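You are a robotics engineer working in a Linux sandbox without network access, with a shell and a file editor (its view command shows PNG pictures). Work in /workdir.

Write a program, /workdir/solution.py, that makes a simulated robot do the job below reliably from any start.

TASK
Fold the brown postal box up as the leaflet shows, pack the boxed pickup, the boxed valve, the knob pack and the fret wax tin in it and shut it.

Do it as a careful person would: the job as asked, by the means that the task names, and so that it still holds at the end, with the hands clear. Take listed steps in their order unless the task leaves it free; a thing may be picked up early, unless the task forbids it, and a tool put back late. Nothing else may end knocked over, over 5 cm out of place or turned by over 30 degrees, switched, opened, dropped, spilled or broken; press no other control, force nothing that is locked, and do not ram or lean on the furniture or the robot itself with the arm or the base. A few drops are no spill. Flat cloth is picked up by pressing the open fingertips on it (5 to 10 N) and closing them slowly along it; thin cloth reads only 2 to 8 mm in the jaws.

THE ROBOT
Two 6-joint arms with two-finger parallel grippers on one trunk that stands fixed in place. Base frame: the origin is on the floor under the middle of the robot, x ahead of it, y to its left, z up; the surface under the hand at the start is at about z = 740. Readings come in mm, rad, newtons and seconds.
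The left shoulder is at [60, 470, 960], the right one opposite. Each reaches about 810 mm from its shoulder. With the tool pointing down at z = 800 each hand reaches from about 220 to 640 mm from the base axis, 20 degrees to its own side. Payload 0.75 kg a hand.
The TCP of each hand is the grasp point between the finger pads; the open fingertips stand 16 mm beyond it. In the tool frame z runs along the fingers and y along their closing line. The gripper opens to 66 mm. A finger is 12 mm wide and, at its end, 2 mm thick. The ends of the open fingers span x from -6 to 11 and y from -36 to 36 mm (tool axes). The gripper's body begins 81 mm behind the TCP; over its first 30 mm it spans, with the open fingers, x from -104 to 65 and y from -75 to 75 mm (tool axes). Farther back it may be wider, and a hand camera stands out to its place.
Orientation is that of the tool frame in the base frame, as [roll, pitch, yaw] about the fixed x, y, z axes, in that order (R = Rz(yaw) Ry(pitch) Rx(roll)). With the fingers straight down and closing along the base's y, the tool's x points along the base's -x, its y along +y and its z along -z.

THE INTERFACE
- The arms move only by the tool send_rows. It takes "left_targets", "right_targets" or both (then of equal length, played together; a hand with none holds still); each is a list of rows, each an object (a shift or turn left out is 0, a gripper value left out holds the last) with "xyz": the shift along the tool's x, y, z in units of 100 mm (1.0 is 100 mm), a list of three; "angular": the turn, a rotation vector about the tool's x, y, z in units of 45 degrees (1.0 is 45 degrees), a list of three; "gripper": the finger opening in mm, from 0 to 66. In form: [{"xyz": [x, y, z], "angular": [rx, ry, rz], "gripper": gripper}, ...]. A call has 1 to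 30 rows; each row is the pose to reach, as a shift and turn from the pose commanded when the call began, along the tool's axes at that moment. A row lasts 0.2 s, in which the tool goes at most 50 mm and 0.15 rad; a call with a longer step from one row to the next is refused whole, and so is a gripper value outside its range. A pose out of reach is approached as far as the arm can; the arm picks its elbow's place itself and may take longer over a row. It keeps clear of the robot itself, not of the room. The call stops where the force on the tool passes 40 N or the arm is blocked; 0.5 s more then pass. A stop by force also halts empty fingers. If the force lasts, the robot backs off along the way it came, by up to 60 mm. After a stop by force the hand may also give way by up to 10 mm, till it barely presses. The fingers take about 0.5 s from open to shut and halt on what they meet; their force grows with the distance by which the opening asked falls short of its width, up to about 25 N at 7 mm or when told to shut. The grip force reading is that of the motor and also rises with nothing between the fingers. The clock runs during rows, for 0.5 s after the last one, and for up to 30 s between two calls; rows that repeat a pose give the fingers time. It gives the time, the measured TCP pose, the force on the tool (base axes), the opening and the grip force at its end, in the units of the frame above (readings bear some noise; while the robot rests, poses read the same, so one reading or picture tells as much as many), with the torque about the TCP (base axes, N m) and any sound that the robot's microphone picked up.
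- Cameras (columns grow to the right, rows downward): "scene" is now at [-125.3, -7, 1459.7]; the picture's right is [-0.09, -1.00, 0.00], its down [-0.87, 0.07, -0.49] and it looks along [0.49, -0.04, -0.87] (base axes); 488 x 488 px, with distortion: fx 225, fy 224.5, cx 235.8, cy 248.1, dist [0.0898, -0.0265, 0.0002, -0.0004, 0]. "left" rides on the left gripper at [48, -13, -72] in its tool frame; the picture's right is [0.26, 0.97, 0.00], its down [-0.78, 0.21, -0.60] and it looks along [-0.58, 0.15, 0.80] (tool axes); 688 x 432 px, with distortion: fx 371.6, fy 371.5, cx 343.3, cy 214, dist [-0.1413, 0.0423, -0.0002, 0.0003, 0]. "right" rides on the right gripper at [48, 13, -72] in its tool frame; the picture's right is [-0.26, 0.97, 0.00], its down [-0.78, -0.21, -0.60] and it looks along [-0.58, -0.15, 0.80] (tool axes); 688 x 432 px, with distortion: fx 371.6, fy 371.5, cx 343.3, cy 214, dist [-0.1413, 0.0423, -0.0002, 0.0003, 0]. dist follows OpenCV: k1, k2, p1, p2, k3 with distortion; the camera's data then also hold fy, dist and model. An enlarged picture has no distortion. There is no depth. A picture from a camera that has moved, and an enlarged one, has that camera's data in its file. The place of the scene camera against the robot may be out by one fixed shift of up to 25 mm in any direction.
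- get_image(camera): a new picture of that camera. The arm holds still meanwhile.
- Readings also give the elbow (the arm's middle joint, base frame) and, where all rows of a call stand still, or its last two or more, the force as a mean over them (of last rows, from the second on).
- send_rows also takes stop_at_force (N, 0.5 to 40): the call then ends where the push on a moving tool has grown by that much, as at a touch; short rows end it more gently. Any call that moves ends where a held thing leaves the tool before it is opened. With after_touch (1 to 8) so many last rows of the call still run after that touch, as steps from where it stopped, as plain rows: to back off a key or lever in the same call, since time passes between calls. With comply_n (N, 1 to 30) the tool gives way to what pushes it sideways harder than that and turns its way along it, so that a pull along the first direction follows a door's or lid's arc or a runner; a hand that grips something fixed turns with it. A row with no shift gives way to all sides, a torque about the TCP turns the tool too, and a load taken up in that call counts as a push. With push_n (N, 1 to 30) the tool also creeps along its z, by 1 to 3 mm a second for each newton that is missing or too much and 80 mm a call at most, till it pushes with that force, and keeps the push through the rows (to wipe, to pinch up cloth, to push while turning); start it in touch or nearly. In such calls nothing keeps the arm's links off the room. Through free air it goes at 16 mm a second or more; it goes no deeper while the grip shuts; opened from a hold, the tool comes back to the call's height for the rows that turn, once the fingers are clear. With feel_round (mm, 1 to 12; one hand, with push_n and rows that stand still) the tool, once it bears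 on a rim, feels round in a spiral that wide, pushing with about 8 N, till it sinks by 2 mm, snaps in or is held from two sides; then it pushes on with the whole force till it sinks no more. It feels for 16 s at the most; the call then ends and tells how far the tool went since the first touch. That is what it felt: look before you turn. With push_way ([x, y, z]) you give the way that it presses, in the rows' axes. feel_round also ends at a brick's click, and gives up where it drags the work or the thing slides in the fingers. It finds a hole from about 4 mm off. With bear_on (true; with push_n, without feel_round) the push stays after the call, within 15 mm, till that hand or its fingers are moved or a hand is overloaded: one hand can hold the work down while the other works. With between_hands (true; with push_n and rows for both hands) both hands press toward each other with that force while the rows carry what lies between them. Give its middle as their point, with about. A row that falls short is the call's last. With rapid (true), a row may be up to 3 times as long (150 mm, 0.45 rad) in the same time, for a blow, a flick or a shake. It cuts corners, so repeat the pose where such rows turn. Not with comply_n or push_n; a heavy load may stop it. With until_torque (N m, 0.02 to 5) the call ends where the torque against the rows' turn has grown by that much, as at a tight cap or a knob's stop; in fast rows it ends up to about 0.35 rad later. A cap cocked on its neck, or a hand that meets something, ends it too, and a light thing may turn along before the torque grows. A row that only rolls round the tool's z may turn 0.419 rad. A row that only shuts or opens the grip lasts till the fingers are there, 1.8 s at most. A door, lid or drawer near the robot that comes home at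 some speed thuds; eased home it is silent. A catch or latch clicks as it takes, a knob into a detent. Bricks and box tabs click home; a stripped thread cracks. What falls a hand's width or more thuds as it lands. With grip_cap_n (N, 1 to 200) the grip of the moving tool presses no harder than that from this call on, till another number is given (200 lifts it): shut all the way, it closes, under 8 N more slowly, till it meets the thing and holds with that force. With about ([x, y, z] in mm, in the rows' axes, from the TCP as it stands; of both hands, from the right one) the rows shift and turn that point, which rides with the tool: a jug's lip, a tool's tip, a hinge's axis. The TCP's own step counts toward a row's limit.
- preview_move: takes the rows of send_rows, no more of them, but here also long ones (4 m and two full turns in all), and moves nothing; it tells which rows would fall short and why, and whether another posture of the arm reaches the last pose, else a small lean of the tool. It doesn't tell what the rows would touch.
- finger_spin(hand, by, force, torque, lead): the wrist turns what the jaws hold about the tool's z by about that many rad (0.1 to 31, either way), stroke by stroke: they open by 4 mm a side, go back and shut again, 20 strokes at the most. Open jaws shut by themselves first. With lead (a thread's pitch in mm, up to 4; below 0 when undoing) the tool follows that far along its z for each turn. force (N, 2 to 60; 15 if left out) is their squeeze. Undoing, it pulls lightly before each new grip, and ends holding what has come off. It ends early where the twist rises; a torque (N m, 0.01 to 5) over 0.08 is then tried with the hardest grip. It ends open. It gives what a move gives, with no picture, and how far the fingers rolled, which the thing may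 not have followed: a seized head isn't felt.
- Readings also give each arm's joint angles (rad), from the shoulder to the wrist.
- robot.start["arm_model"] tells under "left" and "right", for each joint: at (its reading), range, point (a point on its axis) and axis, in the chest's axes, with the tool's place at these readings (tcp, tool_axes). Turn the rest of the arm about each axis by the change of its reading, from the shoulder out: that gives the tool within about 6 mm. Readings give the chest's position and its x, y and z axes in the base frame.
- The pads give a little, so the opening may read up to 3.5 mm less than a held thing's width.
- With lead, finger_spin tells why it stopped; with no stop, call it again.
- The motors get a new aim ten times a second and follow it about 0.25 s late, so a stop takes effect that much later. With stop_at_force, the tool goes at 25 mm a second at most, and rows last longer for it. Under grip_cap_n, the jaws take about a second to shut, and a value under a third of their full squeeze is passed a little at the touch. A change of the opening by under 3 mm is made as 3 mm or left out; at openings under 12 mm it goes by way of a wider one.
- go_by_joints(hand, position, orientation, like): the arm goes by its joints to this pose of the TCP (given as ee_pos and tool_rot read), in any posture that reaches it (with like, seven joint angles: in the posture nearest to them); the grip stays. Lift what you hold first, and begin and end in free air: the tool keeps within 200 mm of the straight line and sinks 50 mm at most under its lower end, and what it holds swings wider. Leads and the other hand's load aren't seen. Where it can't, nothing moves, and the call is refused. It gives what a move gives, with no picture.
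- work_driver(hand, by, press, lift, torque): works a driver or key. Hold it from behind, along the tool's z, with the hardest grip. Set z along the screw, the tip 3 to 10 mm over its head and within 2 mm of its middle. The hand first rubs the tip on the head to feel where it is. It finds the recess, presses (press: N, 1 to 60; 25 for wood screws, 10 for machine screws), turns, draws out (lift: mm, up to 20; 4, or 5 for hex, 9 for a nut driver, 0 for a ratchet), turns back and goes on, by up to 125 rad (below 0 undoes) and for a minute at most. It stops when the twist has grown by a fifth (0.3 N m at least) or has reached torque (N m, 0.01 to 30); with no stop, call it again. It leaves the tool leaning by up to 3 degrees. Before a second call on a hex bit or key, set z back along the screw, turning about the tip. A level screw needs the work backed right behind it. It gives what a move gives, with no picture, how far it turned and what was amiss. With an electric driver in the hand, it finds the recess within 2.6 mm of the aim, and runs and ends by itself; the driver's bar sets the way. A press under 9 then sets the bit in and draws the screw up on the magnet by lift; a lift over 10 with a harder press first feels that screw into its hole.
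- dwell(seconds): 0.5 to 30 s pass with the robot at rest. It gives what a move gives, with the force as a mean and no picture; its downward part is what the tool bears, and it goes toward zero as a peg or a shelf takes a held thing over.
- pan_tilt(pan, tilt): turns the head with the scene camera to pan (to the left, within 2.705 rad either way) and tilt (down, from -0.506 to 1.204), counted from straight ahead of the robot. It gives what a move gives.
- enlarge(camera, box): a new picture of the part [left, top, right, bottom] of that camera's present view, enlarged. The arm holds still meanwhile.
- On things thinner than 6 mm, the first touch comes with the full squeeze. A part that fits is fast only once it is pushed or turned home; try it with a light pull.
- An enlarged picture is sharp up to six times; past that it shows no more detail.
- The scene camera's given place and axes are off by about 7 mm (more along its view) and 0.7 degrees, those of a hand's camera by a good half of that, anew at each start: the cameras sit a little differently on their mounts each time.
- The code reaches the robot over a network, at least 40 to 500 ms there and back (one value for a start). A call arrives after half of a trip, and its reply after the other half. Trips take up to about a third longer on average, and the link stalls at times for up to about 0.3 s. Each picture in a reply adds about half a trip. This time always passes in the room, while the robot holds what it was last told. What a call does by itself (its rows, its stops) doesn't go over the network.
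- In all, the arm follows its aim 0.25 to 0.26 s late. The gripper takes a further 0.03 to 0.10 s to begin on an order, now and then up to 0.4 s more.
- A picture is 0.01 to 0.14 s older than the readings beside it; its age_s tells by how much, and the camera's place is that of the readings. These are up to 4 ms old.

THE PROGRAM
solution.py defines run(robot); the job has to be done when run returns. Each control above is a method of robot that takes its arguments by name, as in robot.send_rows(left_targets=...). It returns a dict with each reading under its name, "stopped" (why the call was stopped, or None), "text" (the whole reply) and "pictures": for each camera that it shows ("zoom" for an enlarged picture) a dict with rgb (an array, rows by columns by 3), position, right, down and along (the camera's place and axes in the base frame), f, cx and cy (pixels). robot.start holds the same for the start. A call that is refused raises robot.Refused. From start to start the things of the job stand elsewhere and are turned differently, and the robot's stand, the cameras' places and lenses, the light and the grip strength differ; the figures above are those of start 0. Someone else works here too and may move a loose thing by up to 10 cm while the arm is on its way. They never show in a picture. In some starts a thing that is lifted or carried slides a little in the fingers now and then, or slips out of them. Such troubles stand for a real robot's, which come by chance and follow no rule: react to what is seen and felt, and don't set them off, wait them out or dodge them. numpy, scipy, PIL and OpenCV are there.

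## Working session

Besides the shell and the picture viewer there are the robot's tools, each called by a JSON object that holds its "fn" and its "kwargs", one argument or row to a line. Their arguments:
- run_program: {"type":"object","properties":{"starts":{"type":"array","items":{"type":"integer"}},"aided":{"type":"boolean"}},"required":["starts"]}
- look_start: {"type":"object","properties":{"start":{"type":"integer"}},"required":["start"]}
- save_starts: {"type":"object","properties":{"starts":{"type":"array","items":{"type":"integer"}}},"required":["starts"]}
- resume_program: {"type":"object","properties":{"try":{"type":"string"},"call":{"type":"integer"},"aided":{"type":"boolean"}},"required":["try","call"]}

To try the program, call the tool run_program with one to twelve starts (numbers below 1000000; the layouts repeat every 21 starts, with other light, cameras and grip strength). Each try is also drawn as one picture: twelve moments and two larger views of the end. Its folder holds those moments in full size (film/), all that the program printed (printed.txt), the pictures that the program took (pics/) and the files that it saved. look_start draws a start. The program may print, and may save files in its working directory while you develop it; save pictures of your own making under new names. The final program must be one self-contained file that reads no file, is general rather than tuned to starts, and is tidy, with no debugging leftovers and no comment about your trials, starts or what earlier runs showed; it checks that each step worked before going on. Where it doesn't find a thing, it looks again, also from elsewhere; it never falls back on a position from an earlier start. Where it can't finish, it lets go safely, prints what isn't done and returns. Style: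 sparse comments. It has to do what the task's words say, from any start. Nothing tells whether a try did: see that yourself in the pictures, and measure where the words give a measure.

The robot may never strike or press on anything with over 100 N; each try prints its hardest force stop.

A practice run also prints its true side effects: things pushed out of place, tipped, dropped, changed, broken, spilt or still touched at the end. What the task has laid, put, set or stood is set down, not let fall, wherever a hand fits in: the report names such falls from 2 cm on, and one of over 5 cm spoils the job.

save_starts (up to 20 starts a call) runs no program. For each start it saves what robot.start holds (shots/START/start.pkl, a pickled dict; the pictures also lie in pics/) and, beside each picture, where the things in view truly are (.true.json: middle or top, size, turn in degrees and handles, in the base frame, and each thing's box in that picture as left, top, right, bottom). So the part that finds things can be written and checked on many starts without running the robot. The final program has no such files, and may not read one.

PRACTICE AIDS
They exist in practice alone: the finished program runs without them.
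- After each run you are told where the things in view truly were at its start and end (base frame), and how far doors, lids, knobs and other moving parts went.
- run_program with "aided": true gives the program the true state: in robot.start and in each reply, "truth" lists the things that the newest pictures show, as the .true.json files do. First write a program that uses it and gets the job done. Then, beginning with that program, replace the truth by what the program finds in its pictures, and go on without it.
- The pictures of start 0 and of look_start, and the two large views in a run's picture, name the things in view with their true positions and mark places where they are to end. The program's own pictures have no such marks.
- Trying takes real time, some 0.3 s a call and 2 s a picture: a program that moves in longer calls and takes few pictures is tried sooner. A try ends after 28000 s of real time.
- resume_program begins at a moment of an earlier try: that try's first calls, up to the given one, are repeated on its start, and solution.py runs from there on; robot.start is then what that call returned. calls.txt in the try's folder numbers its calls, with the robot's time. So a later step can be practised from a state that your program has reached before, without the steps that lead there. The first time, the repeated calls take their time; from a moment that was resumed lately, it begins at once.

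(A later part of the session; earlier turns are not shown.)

```bash
cd /workdir; cat src/p3_see.py
```

```text
# ---------------------------------------------------------------- sight

MAT, BROWN, GREY, YELLOW, ORANGE, TEAL, WHITE, UNSEEN = range(8)
# Red and green less blue, as parts of the three colours' sum.
TINTS = np.array([(-0.145, -0.065), (0.155, 0.09), (0, 0.01), (0.4, 0.32), (0.42, 0.16), (-0.15, 0.025)], np.float32)
CELL = 2.0
GRID = np.stack(np.meshgrid(np.arange(100, 950, CELL), np.arange(-720, 720, CELL), [TABLE]), -1)[:, :, 0]
SCENE_ERRORS = np.repeat([20.0, 0.015], 3)


def corrected(camera, errors):
    return camera[0] + errors[:3], camera[1] @ rot(errors[3:]).T


def sample(image, pixels, outside):
    index = np.moveaxis(pixels[..., ::-1], -1, 0)
    return map_coordinates(image, index, order=int(image.dtype == np.float32), cval=outside)


def cells(points):
    return (points[..., :2] - GRID[0, 0, :2]) / CELL


def cast(points, eye):
    """Where the lines of sight through these points meet the table."""
    return eye + (points - eye) * (eye[2] - TABLE) / np.maximum(eye[2] - points[..., 2:], 10)


def raster(solids):
    image = np.zeros(GRID.shape[:2], np.uint8)
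    for points in solids:
        cv2.fillConvexPoly(image, cv2.convexHull((cells(points) * 16).astype(np.int32)), 1, shift=4)
    return image


def shadow(thing, eye):
    return raster([cast(corners, eye) for corners in thing.corners()])


class View:
    """A picture sorted into colours. A camera is its place and a matrix with the rows right, down and along."""

    def __init__(self, picture, q=None):
        self.picture, self.q, self.f = picture, q, picture['f']
        self.camera = self.given = np.array(picture['position']), np.array([picture[k] for k in ('right', 'down', 'along')])
        rgb = cv2.GaussianBlur(picture['rgb'].astype(np.float32), (0, 0), 0.8)
        light = rgb.sum(-1)
        self.tint = (rgb[..., :2] - rgb[..., 2:]) / (light[..., None] + 30)
        blue = (self.tint[..., 0] < -0.09) & (self.tint[..., 1] < -0.03) & (light > 120)
        mat_light = 250
        if blue.sum() > 2000:
            self.tint -= 0.6 * (np.median(self.tint[blue], 0) - TINTS[MAT])
            mat_light = np.median(light[blue])
        self.labels = ((self.tint[..., None, :] - TINTS) ** 2).sum(-1).argmin(-1).astype(np.uint8)
        self.labels[(self.labels == GREY) & (light > 1.35 * mat_light)] = WHITE
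        self.labels[light < 0.3 * mat_light] = UNSEEN

    def project(self, points, camera):
        seen, lens = (points - camera[0]) @ camera[1].T, self.picture
        x, y = np.moveaxis(seen[..., :2] / np.maximum(seen[..., 2:], 1), -1, 0)
        k1, k2, p1, p2, k3 = lens.get('dist', np.zeros(5))
        r2 = np.minimum(x * x + y * y, 2.5)
        k = 1 + r2 * (k1 + r2 * (k2 + r2 * k3))
        x, y = x * k + 2 * p1 * x * y + p2 * (r2 + 2 * x * x), y * k + p1 * (r2 + 2 * y * y) + 2 * p2 * x * y
        pixels = np.stack([self.f * x + lens['cx'], lens.get('fy', self.f) * y + lens['cy']], -1)
        return np.where(seen[..., 2:] > 20, pixels, -1e3)

    def flat(self):
        """The colours as a map of the table."""
        return sample(self.labels, self.project(GRID, self.camera), UNSEEN)

    def evidence(self, thing):
        flat = self.flat()
        return (flat == thing.tints[0]).astype(np.float32) - np.isin(flat, thing.grounds)


def search(view, thing, turns, within):
    """A score of up to 2, and the thing turned and moved to where its shape best covers its colour amid the ground's."""
    evidence, best = view.evidence(thing), (-np.inf, thing)
    for turn in turns:
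        turned = thing.but(yaw=thing.yaw + np.radians(turn))
        inside = shadow(turned, view.camera[0])
        if not inside.any():
            continue
        around = cv2.dilate(inside, np.ones((15, 15), np.uint8)) - cv2.dilate(inside, np.ones((3, 3), np.uint8))
        x, y, w, h = cv2.boundingRect(inside + around)
        pattern = (inside / inside.sum() - around / around.sum())[y:y + h, x:x + w].astype(np.float32)
        corner = np.maximum(np.array([x, y]) - int(within / CELL), 0)
        part = evidence[corner[1]:y + h + int(within / CELL), corner[0]:x + w + int(within / CELL)]
        _, score, _, at = cv2.minMaxLoc(cv2.matchTemplate(part, pattern, cv2.TM_CCORR))
        if score > best[0]:
            best = score, turned.but(xy=thing.xy + (corner + at - (x, y)) * CELL)
    return best


def outline(thing, eye):
    """Points of the thing's outline as seen from the eye: part, place on it, place, direction and outward normal."""
    found = []
    for index, (name, (R, t)) in enumerate(thing.placed().items()):
        part = thing.parts[name]
        (points, along, out), local_eye = part.rim, (eye - t) @ R
        sight = points - local_eye
        points = points - np.outer(np.sign(sight[:, 2] * (sight * out).sum(1)), UP * part.thick / 2)
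        normal = unit(np.cross(points - local_eye, along))
        normal *= np.sign(((points - part.middle) * normal).sum(1, keepdims=True))
        found.append((np.full(len(points), index), points, points @ R.T + t, along @ R.T, normal @ R.T))
    found = [np.concatenate(column) for column in zip(*found)]
    bare = sample(shadow(thing, eye), cells(cast(found[2] + 3.5 * found[4], eye)), 1) == 0
    return [column[bare] for column in found]


def edges(view, camera, thing, reach):
    """Pair outline points with colour edges up to `reach` pixels off; an edge is given as its plane of sight."""
    eye, axes = camera
    index, local, points, along, normal = outline(thing, eye)
    pixel = normal * np.linalg.norm(points - eye, axis=1, keepdims=True) / view.f
    offsets = np.arange(-reach - 4, reach + 4.1, 0.5)
    pixels = view.project(points[:, None] + pixel[:, None] * offsets[:, None], camera)
    labels = sample(view.labels, pixels, UNSEEN)
    tint = np.stack([sample(view.tint[..., i], pixels, 0) for i in (0, 1)], -1)
    change = np.maximum(((tint[:, 7:-9] - tint[:, 9:-7]) * unit(tint[:, :-16] - tint[:, 16:] + 1e-6)).sum(-1), 0)
    offsets = offsets[8:-8]
    fitting = np.isin(labels[:, :-16], thing.tints) & np.isin(labels[:, 16:], thing.grounds)
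    merit = change * fitting / (1 + (offsets / reach) ** 2)
    near = np.clip(merit.argmax(1)[:, None] + np.arange(-4, 5), 0, len(offsets) - 1)
    weight = np.take_along_axis(change, near, 1) ** 2 + 1e-12
    seen = points + pixel * ((weight * offsets[near]).sum(1) / weight.sum(1))[:, None]
    good = merit.max(1) > 0.008
    return index[good], local[good], view.f * unit(np.cross(seen - eye, along))[good] @ axes.T


def adjust(model, views, spread, reaches, x=None):
    """Fit x, where model(x) gives a thing and the views' cameras, to the edges. Gives x, its deviation and the misses."""
    def misses(x):
        thing, cameras = model(x)
        R, t = map(np.array, zip(*thing.placed().values()))
        sights = [(np.einsum('nij,nj->ni', R[index], local) + t[index] - eye) @ axes.T
                  for (index, local, _), (eye, axes) in zip(pairs, cameras)]
        return np.concatenate([(unit(sight) * pair[2]).sum(1) for sight, pair in zip(sights, pairs)])

    x = np.zeros(len(spread)) if x is None else x
    for reach in reaches:
        thing, cameras = model(x)
        pairs = [edges(view, camera, thing, reach) for view, camera in zip(views, cameras)]
        miss, scale = misses(x), max(0.6, reach / 5)
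        J = np.stack([(misses(x + step) - miss) / step.sum() for step in np.diag(spread * 1e-3)], 1)
        step = np.zeros(len(x))
        for _ in range(8):
            weight = 1 / (1 + ((miss + J @ step) / scale) ** 2) ** 1.5 / scale ** 2 / 6
            H = J.T @ (J * weight[:, None]) + np.diag(spread ** -2.0)
            step = -np.linalg.solve(H, J.T @ (weight * miss) + x / spread ** 2)
        x = x + step
    return x, np.sqrt(np.diag(np.linalg.inv(H))), np.abs(misses(x))


def fit(views, thing, creases=(), reaches=(12, 8, 5, 3, 3)):
    """The thing as seen with these creases free, and the deviation of its place."""
    def model(x):
        angles = {crease: thing.angles.get(crease, 0) + turn for crease, turn in zip(creases, x[3:])}
        return thing.but(angles, xy=thing.xy + x[:2], yaw=thing.yaw + x[2]), [view.camera for view in views]

    x, deviation, _ = adjust(model, views, np.r_[10, 10, 0.1, [6] * len(creases)], reaches)
    return model(x)[0], deviation[:2].max()


def best_angle(views, box, crease, angles):
    """The angle of a crease at which the box covers most card and least mat; in doubt, the one expected."""
    maps = [(view.evidence(box), view.camera[0]) for view in views]

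    def cover(angle):
        folded = box.but({crease: angle})
        covered = sum((evidence * shadow(folded, eye)).sum() for evidence, eye in maps)
        return covered - abs(angle - box.angles.get(crease, 0))

    return max([box.angles.get(crease, 0), *angles], key=cover)


def calibrate(rig, box, scene, views):
    """Fit the errors of the scene camera and both arms to pictures of the flat blank; gives the blank and the fit's share."""
    def model(x):
        rig.scene_errors = x[3:9]
        for arm, errors in zip(rig.arms.values(), x[9:].reshape(2, -1)):
            arm.calibrate(errors)
        cameras = [rig.arms[hand].camera(view.given, view.q) for hand, view in used]
        return box.but(xy=box.xy + x[:2], yaw=box.yaw + x[2]), [corrected(scene.given, x[3:9])] + cameras

    spread, x = np.r_[50, 50, 0.1, SCENE_ERRORS, ARM_ERRORS, ARM_ERRORS], None
    for count, reaches in ((1, (90, 70, 50, 35, 25)), (3, (50, 35, 25, 15, 10)), (None, (30, 20, 12, 8, 5, 4, 3))):
        used = [(hand, view) for hand in HANDS for view in views[hand][:count]]
        x, _, miss = adjust(model, [scene] + [view for _, view in used], spread, reaches, x)
    return model(x)[0], np.mean(miss < 1)
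```

```bash
cd /workdir; cat src/p4_job.py
```

```text
# ---------------------------------------------------------------- the job

# Where the box lies for folding its sides and for all later steps: x, and y toward its front wall's hand.
SIDES_PLACE, TRAY_PLACE = (415.0, 28.0), (402.0, 32.0)
TRIES = 4
# Place in box axes, spin, lean and tilt, for a hand whose shoulder lies toward +Y.
CALIBRATION_POSES = [
    (-40, 60, 260, -90, -15, 15), (-130, 100, 220, -105, -10, 60), (-40, -90, 220, -120, -20, 40),
    (-90, 120, 100, -120, 10, -30), (0, -80, 130, 0, 30, 0), (-100, 250, 100, 0, 0, -20), (30, 270, 100, 45, -10, 10),
    (-40, 240, 130, 0, 20, 60), (30, 320, 80, -30, 50, 20), (-30, 320, 100, -90, -10, 50)]
# Corners of the gripper's rail and of the brackets on it, in tool axes.
HULL = np.array([(x, y, z) for xs, ys, zs in (((-28, 28), (-77, 77), (-81, -125)), ((-111,), (-22, 22), (-94, -150)),
                                              ((66,), (-24, 24), (-68, -95))) for x in xs for y in ys for z in zs], float)
GRASP_LEAN = 22
ALL_ROUND = range(0, 360, 30)
SPRUNG = {'front': 34, 'top': 10, 'inner': 60}
TRAY = {'front': 90, 'top': 90, 'inner': 90, **{('side', sx): 90 for sx in (-1, 1)},
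        **{('ear', sx, sy): 90 for sx in (-1, 1) for sy in (-1, 1)}}


def goods():
    return [Item(name, parts, tints, (MAT, BROWN)) for name, parts, tints in (
        ('boxed pickup', block(90, 36, 24), (TEAL,)), ('boxed valve', block(75, 28, 26), (ORANGE,)),
        ('knob pack', block(60, 42, 22), (WHITE, GREY)), ('fret wax tin', disc(48, 21), (YELLOW,)))]


def one_finger(p, R, side, gap):
    """The inner edge of the tip of the open finger that lies toward `side` is at p."""
    return Pose(p, R, gap, (np.clip(2 - 30 * R[2, 0], -4, 8), np.sign(R[:, 1] @ side) * gap / 2, 16))


def shut_tip(p, R):
    return Pose(p, R, 0, (2, -2 * np.sign(R[2, 1]), 16))


def pinch(p, R, gap):
    return Pose(p, R, gap, (2, 0, 9))


def grasp(xy, bearing, lean, side, gap):
    """The wrist leans toward `bearing` and the fingers close across it."""
    toward = np.array([cosd(bearing), sind(bearing), 0])
    R = tool_axes(-UP * cosd(lean) - toward * sind(lean), side * (toward * cosd(lean) - UP * sind(lean)))
    return Pose(np.r_[xy, TABLE + 9], R, gap, (2, 0, 16))


def bearing_of(v):
    return np.degrees(np.arctan2(v[1], v[0]))


def distances(blocked):
    return cv2.distanceTransform((blocked == 0).astype(np.uint8), cv2.DIST_L2, 5) * np.float32(CELL)


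class Bench(Rig):
    """Looking, and the moves that all steps share."""

    def __init__(self, robot):
        super().__init__(robot)
        self.box = Box('postal box', blank(), (BROWN,), (MAT, WHITE))
        self.items = {item.name: item for item in goods()}
        self.packed, self.locked, self.pinned, self.place = [], (), None, SIDES_PLACE
        self.mat = self.headroom = None

    def above(self, pose, height):
        if self.box.angles.get('back', 0) > 20:
            height = max(height, np.vstack(self.box.corners())[:, 2].max() + 25 - TABLE)
        return pose.slack(max(0, TABLE + height - pose.p[2]) * UP)

    def rise(self, hand, height):
        pose = self.pose(hand)
        if self.pinned and self.pinned[0] == hand:
            self.pinned = None
        return ([pose.slack(), pose.slack(4 * UP)] if pose.push.any() else []) + [self.above(pose, height)]

    def strain(self, hand, pose):
        """How awkward a pose is: joints near their ends, the gripper near the robot's stand, the leaflet or a wall."""
        q, miss = self.arms[hand].posture(pose)
        hull = pose.tcp + HULL @ pose.R.T
        stand = np.maximum(hull[:, 0] - 182, hull[:, 2] - 833).min()
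        excess = (100 * (q[1] - 1.08), 100 * (0.55 - q[2]), 40 * (abs(q[5]) - 2.5), 40 * (0.35 - abs(q[4])), 30 - stand,
                  (25 - sample(self.headroom, cells(hull), 0).min()) / 3)
        return 10 * miss + np.maximum(excess, 0).sum() + abs(q[5]) / 2

    def easiest(self, hand, poses):
        return min(((self.strain(hand, pose), pose) for pose in poses), key=lambda way: way[0])

    def reach(self, hand, pose, height=100):
        """Go up, across and down."""
        self.move({hand: self.rise(hand, height) + [self.above(pose, height)]})
        self.move({hand: pose})

    def swing(self, hand, pose, height=120):
        self.move({hand: self.rise(hand, height)})
        self.transit({hand: pose}, hold=1)

    def is_aside(self, hand):
        return abs(self.pose(hand).p[1]) > 400 and self.pose(hand).p[2] > TABLE + 200

    def aside(self, *hands):
        for hand in hands or HANDS:
            if not self.is_aside(hand):
                self.swing(hand, self.aside_pose(hand))

    @staticmethod
    def aside_pose(hand):
        return Pose((330, 430 if hand == 'left' else -430, TABLE + 240), DOWN, 66)

    def park(self, hand):
        end = 1 if hand == self.box.hands[1] else -1
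        place = self.work_place()
        pose = self.above(Pose(place.p(0, end * 210, 0), place.tool(-90, 0, end * 15), self.pose(hand).grip), 130)
        if self.is_aside(hand):
            self.transit({hand: pose})
        elif np.linalg.norm(self.pose(hand).tcp - pose.tcp) > 30:
            self.reach(hand, pose)

    def withdraw(self):
        """Let go and back away along the fingers."""
        for hand in HANDS:
            pose = self.pose(hand).slack()
            if pose.p[2] < TABLE + 230:
                loose = pose.but(grip=min(66, max(pose.grip, self.opening(hand) + 10)))
                away = loose.but(-50 * pose.R[:, 2])
                self.move({hand: [pose, loose, loose, loose, away, self.above(away, 130)]}, step=15)
        self.pinned = None

    def survey(self):
        """A picture of the whole table with the arms out of the way."""
        self.aside()
        return self.overlook(np.array([(x, y, TABLE) for x in (240, 740) for y in (-590, 540)]))

    def see_box(self, expected=None, doubts=None, hand=None):
        """Find the box again. `expected` has new angles of creases, `doubts` other angles that they may have."""
        box = self.box.but(expected)
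        shapes = [box] + [box.but({crease: angle}) for crease in doubts or () for angle in doubts[crease]]
        corners = np.vstack([corners for shape in shapes for corners in shape.corners()])
        views = [self.overlook(np.vstack([corners - (60, 60, 0), corners + (60, 60, 0)]))]
        if not self.pinned and not doubts:
            near, far = search(views[0], box, (-3, 0, 3), 10), search(views[0], box, range(-80, 81, 4), 150)
            box = far[1] if far[0] > near[0] + 0.15 else box
        if hand:
            views.append(self.look(hand))
        for crease, angles in (doubts or {}).items():
            box = box.but({crease: best_angle(views, box, crease, angles)})
        self.box, deviation = fit(views, box, [crease for crease in box.angles if crease not in self.locked])
        if deviation > 3:
            raise Failed('the box is not seen well')
        return self.box

    def inspect(self, hand, doubts, y=None):
        """Measure the creases from above with a hand's camera."""
        end = 1 if hand == self.box.hands[1] else -1
        self.reach(hand, Pose(self.box.p(0, end * 85 if y is None else y, 170), self.box.tool(90 - 90 * end, 0), 66))
        return self.see_box(doubts=doubts, hand=hand).angles

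    def pin(self, hand, x, y, z=3, tilt=None, force=10):
        """Hold the box down with shut fingers."""
        if self.pinned == (hand, x, y):
            return
        for other in sorted(HANDS, key=lambda h: self.pose(h).push.any()):
            self.park(other)
        for _ in range(TRIES):
            self.square_up()
            box = self.box
            pose = shut_tip(box.p(x, y, z), box.tool(-90, 0, tilt or (43 if hand == box.hands[1] else -40)))
            self.reach(hand, pose.but(10 * UP - 15 * pose.R[:, 2]))
            if np.linalg.norm(self.see_box().p(x, y, z) - pose.p) < 6:
                self.move({hand: pose.but(8 * UP)}, step=10)
                self.move({hand: [pose, pose.but(push=-force * UP)]}, step=3, hold=1)
                self.pinned = hand, x, y
                self.see_box()
                return
            self.park(hand)
        raise Failed('the box does not keep its place')

    def work_place(self):
        x, y = self.place
        return self.box.but(xy=(x, -y * np.sign(np.cos(self.box.yaw))), yaw=np.pi * round(self.box.yaw / np.pi))

    def misplacement(self):
        goal = self.work_place()
        return max(np.linalg.norm(self.box.p(0, y, 0) - goal.p(0, y, 0)) for y in (-FRONT, BACK))

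    def square_up(self):
        """Bring the box to where both hands can work on it."""
        for _ in range(TRIES):
            self.see_box()
            if self.misplacement() < (20 if self.locked else 10 if self.place == SIDES_PLACE else 14):
                return
            self.clear_way()
            self.drag()
        raise Failed('the box does not come to the working place')

    def holds(self):
        """Poses to move the box by: a pinch on the finished front wall, or else a fingertip of each hand on the card."""
        box, goal = self.box, self.work_place()
        front, back = box.hands
        if self.locked:
            return {front: self.easiest(front, [Pose(box.p(x, -EAR, 36), box.tool(-90, lean, -10), 0, (2, 0, 16))
                                                for x in (0, -45) for lean in (0, 20)])[1]}
        holds = {}
        for hand, tilt, rows in ((front, -30, (-20,)), (back, 30, (210, 160))):
            holds[hand] = self.easiest(hand, [
                shut_tip(box.p(np.clip(goal.xy[0] - box.p(0, y, 0)[0], -60, 60), y, 3), goal.tool(-90, lean, tilt))
                for y in rows for lean in (0, 20)])[1].but(push=-6 * UP)
        return holds

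    def drag(self):
        holds, before = self.holds(), self.box
        loose = {hand: pose.slack(10 * UP) if pose.push.any() else pose.but(grip=44) for hand, pose in holds.items()}
        self.transit({hand: self.above(pose, 100) for hand, pose in loose.items()})
        if np.linalg.norm(self.see_box().xy - before.xy) < 10:
            self.move(loose, step=15)
            self.move({hand: [pose.slack(), pose] for hand, pose in holds.items()}, step=3, hold=4)
            for _ in range(3):
                box, goal = self.box, self.work_place()
                stages = [box.but(xy=box.xy + (goal.xy - box.xy) * t, yaw=box.yaw + (goal.yaw - box.yaw) * t)
                          for t in np.linspace(0.2, 1, 5)]
                self.move({hand: [box.carried(self.pose(hand), stage, self.locked) for stage in stages] for hand in holds},
                          step=8, hold=1)
                self.box = goal
                self.see_box()
                if not 4 < self.misplacement() < 30:
                    break
            self.move({hand: self.pose(hand).slack(grip=loose[hand].grip) for hand in holds}, hold=2)
            self.move({hand: self.pose(hand).but(8 * UP) for hand in holds}, step=4)
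        self.move({hand: self.rise(hand, 100) for hand in holds})
        for hand in HANDS:
            self.park(hand)

    def prepare(self):
        self.call('pan_tilt', pan=0, tilt=0.9)
        for hand in HANDS:
            self.arms[hand].calibrate(np.zeros(len(ARM_ERRORS)))
            self.anchor(hand, self.aside_pose(hand).p, DOWN)
            self.settle(hand)
        self.scene, self.scene_errors = View(self.call('get_image', camera='scene')['pictures']['scene']), np.zeros(6)
        score, self.box = search(self.survey(), self.box.but(xy=(450, 0)), range(0, 360, 4), 400)
        if score < 0.9:
            raise Failed('the flat box is not seen')
        before, views = self.see_box(), {hand: [] for hand in HANDS}
        for hand, yaw in zip(HANDS, (0, np.pi)):
            frame = self.box.but(xy=(SIDES_PLACE[0], 0), yaw=yaw)
            for pose in CALIBRATION_POSES:
                self.transit({hand: Pose(frame.p(*pose[:3]), frame.tool(*pose[3:]), 66)}, hold=2)
                views[hand].append(self.look(hand))
            self.transit({hand: self.aside_pose(hand)})
        if np.linalg.norm(self.see_box().p(0, 200, 0) - before.p(0, 200, 0)) > 4:
            raise Failed('the box was moved during the calibration')
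        self.box, share = calibrate(self, self.box, self.overlook(np.vstack(self.box.corners())), views)
        if share < 0.8:
            raise Failed('the pictures of the flat box do not agree')
        off_mat = (self.survey().flat() != MAT).astype(np.uint8)
        off_mat[(GRID[..., 0] < 600) & (abs(GRID[..., 1]) < 500)] = 0
        self.headroom = distances(cv2.morphologyEx(off_mat, cv2.MORPH_OPEN, np.ones((40, 40), np.uint8)))


class Packer(Bench):
    """Finding, moving and packing the four things."""

    def find(self, view, name, within=900):
        item = self.items[name]
        score, item = search(view, item, (0,) if item.is_round else range(0, 180, 10), within)
        score, item = search(view, item, (0,) if item.is_round else (-5, 0, 5), 30)
        if score < 0.9:
            return None
        item = fit([view], item, reaches=(6, 4, 3))[0]
        self.items[name] = item.but(yaw=0) if item.is_round else item
        return self.items[name]

    def find_anywhere(self, name):
        view = self.survey()
        self.mat = view.flat() == MAT
        if self.find(view, name):
            return self.items[name]
        for hand, way in zip(HANDS, (1, -1)):
            for y in (400, 220, 20):
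                self.swing(hand, grasp((360, way * y), 180, 0, 1, 66).but(230 * UP))
                if self.find(self.look(hand), name):
                    return self.items[name]
            self.aside(hand)
        raise Failed(f'the {name} is not seen')

    def plan_carry(self, hand, item, xy, bearings):
        """The strain, the grasp and the pose that sets the thing down, for the easiest way to carry it."""
        others = distances(raster([other.corners()[0] for other in self.items.values() if other.name != item.name]))
        ways = []
        for side in (1, -1):
            end_strain, end = self.easiest(hand, [grasp(xy, bearing, GRASP_LEAN, side, 0) for bearing in bearings])
            for turn in range(0, 360, 30 if item.is_round else 180):
                start = grasp(item.xy, np.degrees(item.yaw) + turn, GRASP_LEAN, side, min(66, item.size[1] + 20))
                room = sample(others, cells(start.p + np.outer((-1, 1), start.R[:, 1]) * (start.grip / 2 + 4)), 0).min()
                strain = self.strain(hand, start) + self.strain(hand, self.hover(start)) / 2 + end_strain
                ways.append((strain + max(0, 14 - room) / 2, start, end))
        return min(ways, key=lambda way: way[0])

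    @staticmethod
    def hover(pose):
        return pose.but(pose.R @ (20, 0, -60) + 40 * UP, grip=66)

    def nearer_hand(self, p):
        return 'left' if p[1] > 0 else 'right'

    def aim_at(self, hand, name, pose):
        """Look at a thing from over `pose`; true if it lies where it was thought to."""
        before = self.items[name]
        self.swing(hand, self.hover(pose))
        item = self.find(self.look(hand), name, 130)
        return item is not None and np.linalg.norm(item.xy - before.xy) < 25

    def slide(self, hand, name, xy):
        """Draw a thing toward a place with a fingertip."""
        _, pose = self.easiest(hand, [grasp(self.items[name].xy, bearing, lean, side, 0)
                                      for bearing in ALL_ROUND for lean in (10, 36) for side in (1, -1)])
        if self.aim_at(hand, name, pose):
            item = self.items[name]
            pose = pose.but(p=item.p(0, 0, item.size[2] + 2))
            pressed = pose.but(push=-5 * UP)
            self.move({hand: pose.but(15 * UP)})
            self.move({hand: [pose, pressed, pressed.but(p=np.r_[xy, pose.p[2]])]}, step=6, hold=1)

    def carry(self, hand, name, goal, height):
        """Take a thing to the place that goal() gives, with one of its bearings."""
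        if not self.aim_at(hand, name, self.plan_carry(hand, self.items[name], *goal())[1]):
            return
        strain, start, end = self.plan_carry(hand, self.items[name], *goal())
        if strain > 25 or np.linalg.norm(turn_between(self.pose(hand).R, start.R)) > 0.7:
            return
        self.move({hand: start.but(-40 * start.R[:, 2])})
        self.move({hand: start}, step=10)
        start = start.but(grip=0)
        self.move({hand: start}, hold=4)
        try:
            self.move({hand: start.but(8 * UP)}, step=4)
            for _ in range(TRIES):
                self.bring(hand, end, height)
                self.see_box()
                end = end.but(p=np.r_[goal()[0], end.p[2]])
                if self.lower(hand, end, height):
                    break
            else:
                raise Failed(f'the {name} finds no room')
        except Failed:
            if self.opening(hand) > 15:
                self.bring(hand, start, height)
                self.lower(hand, start, height)
                self.let_go(hand)
            raise
        self.let_go(hand)
        self.items[name] = self.items[name].but(xy=end.p[:2])

    def bring(self, hand, pose, height):
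        self.move({hand: self.above(self.pose(hand), height)})
        self.transit({hand: self.above(pose, height)})
        if self.opening(hand) < 15:
            raise Failed('the thing is not in the fingers')

    def lower(self, hand, pose, height):
        """True if the held thing has got all the way down."""
        self.move({hand: self.above(pose, height)})
        self.move({hand: [pose.but(25 * UP), pose.but(2 * UP)]}, step=8, hold=1)
        return self.tip(hand)[2] < pose.p[2] + 16

    def let_go(self, hand):
        pose = self.pose(hand).but(grip=self.opening(hand) + 6)
        self.move({hand: pose}, hold=2)
        self.move({hand: [pose.but(-25 * pose.R[:, 2]), pose.but(50 * UP - 25 * pose.R[:, 2])]}, step=12)

    def needed_room(self):
        """The part of the table that the box and the hands that fold it take up."""
        goal = self.work_place()
        flat = [np.vstack(replace(box, angles={}).corners()) for box in (self.box, goal)]
        strip = np.array([goal.p(x, y, 0) for x in (-25, 35) for y in (-275, 400)])
        return distances(raster([np.vstack(flat), strip])) < 25

    def parking(self, hand, item):
        shoulder = self.arms[hand].true.points[1, :2]
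        own = distances(shadow(item, self.scene.camera[0])) < 12
        free = (self.mat | own | (raster(self.box.corners()) > 0)).astype(np.uint8)
        free = cv2.morphologyEx(free, cv2.MORPH_CLOSE, np.ones((5, 5), np.uint8))
        radius, reach = np.hypot(*item.size[:2]) / 2, np.linalg.norm(GRID[..., :2] - shoulder, axis=-1)
        lack = (np.maximum(radius + 10 - distances(self.needed_room()), 0) + np.maximum(52 - distances(free == 0), 0)
                + np.maximum(abs(reach - 430) - 120, 0))
        return GRID[..., :2].reshape(-1, 2)[np.argmin(30 * lack + np.linalg.norm(GRID[..., :2] - item.xy, axis=-1))]

    def set_aside(self, name):
        """Move a thing to a free place within easy reach."""
        item = self.items[name]
        hand = self.nearer_hand(item.xy)
        xy = self.parking(hand, item)
        if self.plan_carry(hand, item, xy, ALL_ROUND)[0] > 20:
            self.slide(hand, name, xy)
        else:
            self.carry(hand, name, lambda: (xy, ALL_ROUND), 100 if self.box.angles else 57)

    def clear_way(self):
        names = [name for name in self.items if name not in self.packed]
        for _ in range(4 * TRIES):
            view = self.survey()
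            self.mat = view.flat() == MAT
            self.see_box()
            items, room = [self.find(view, name) or self.find_anywhere(name) for name in names], self.needed_room()
            in_the_way = [item for item in items if (raster(item.corners()) & room).any()]
            if not in_the_way:
                return
            self.set_aside(in_the_way[0].name)
        raise Failed('things are still in the way')

    def place_in_box(self, name):
        """Where a thing goes: the lid's hand, which has farther to reach, fills the nearer part."""
        places = {'right': ((48, 10), (4, 20), (-44, 35), (-43, -27)), 'left': ((-48, 10), (-4, 10), (44, -22), (43, 42))}
        return self.box.p(*places[self.box.hands[0]][list(self.items).index(name)], 0)[:2]

    def is_inside(self, item):
        x, y, _ = self.box.local(item.corners()[0]).T
        return abs(x).max() < 86 and y.min() > -62 and y.max() < 80

    def pack(self, name):
        for _ in range(TRIES):
            item = self.find_anywhere(name)
            hand = self.nearer_hand(item.xy)

            def goal():
                return self.place_in_box(name), [bearing_of(self.box.d(0, 1 if hand == self.box.hands[1] else -1, 0))]

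            self.see_box()
            if self.is_inside(item):
                self.packed.append(name)
                return
            if self.plan_carry(hand, item, *goal())[0] > 20:
                self.set_aside(name)
            else:
                self.carry(hand, name, goal, 100)
        raise Failed(f'the {name} is not in the box')
```

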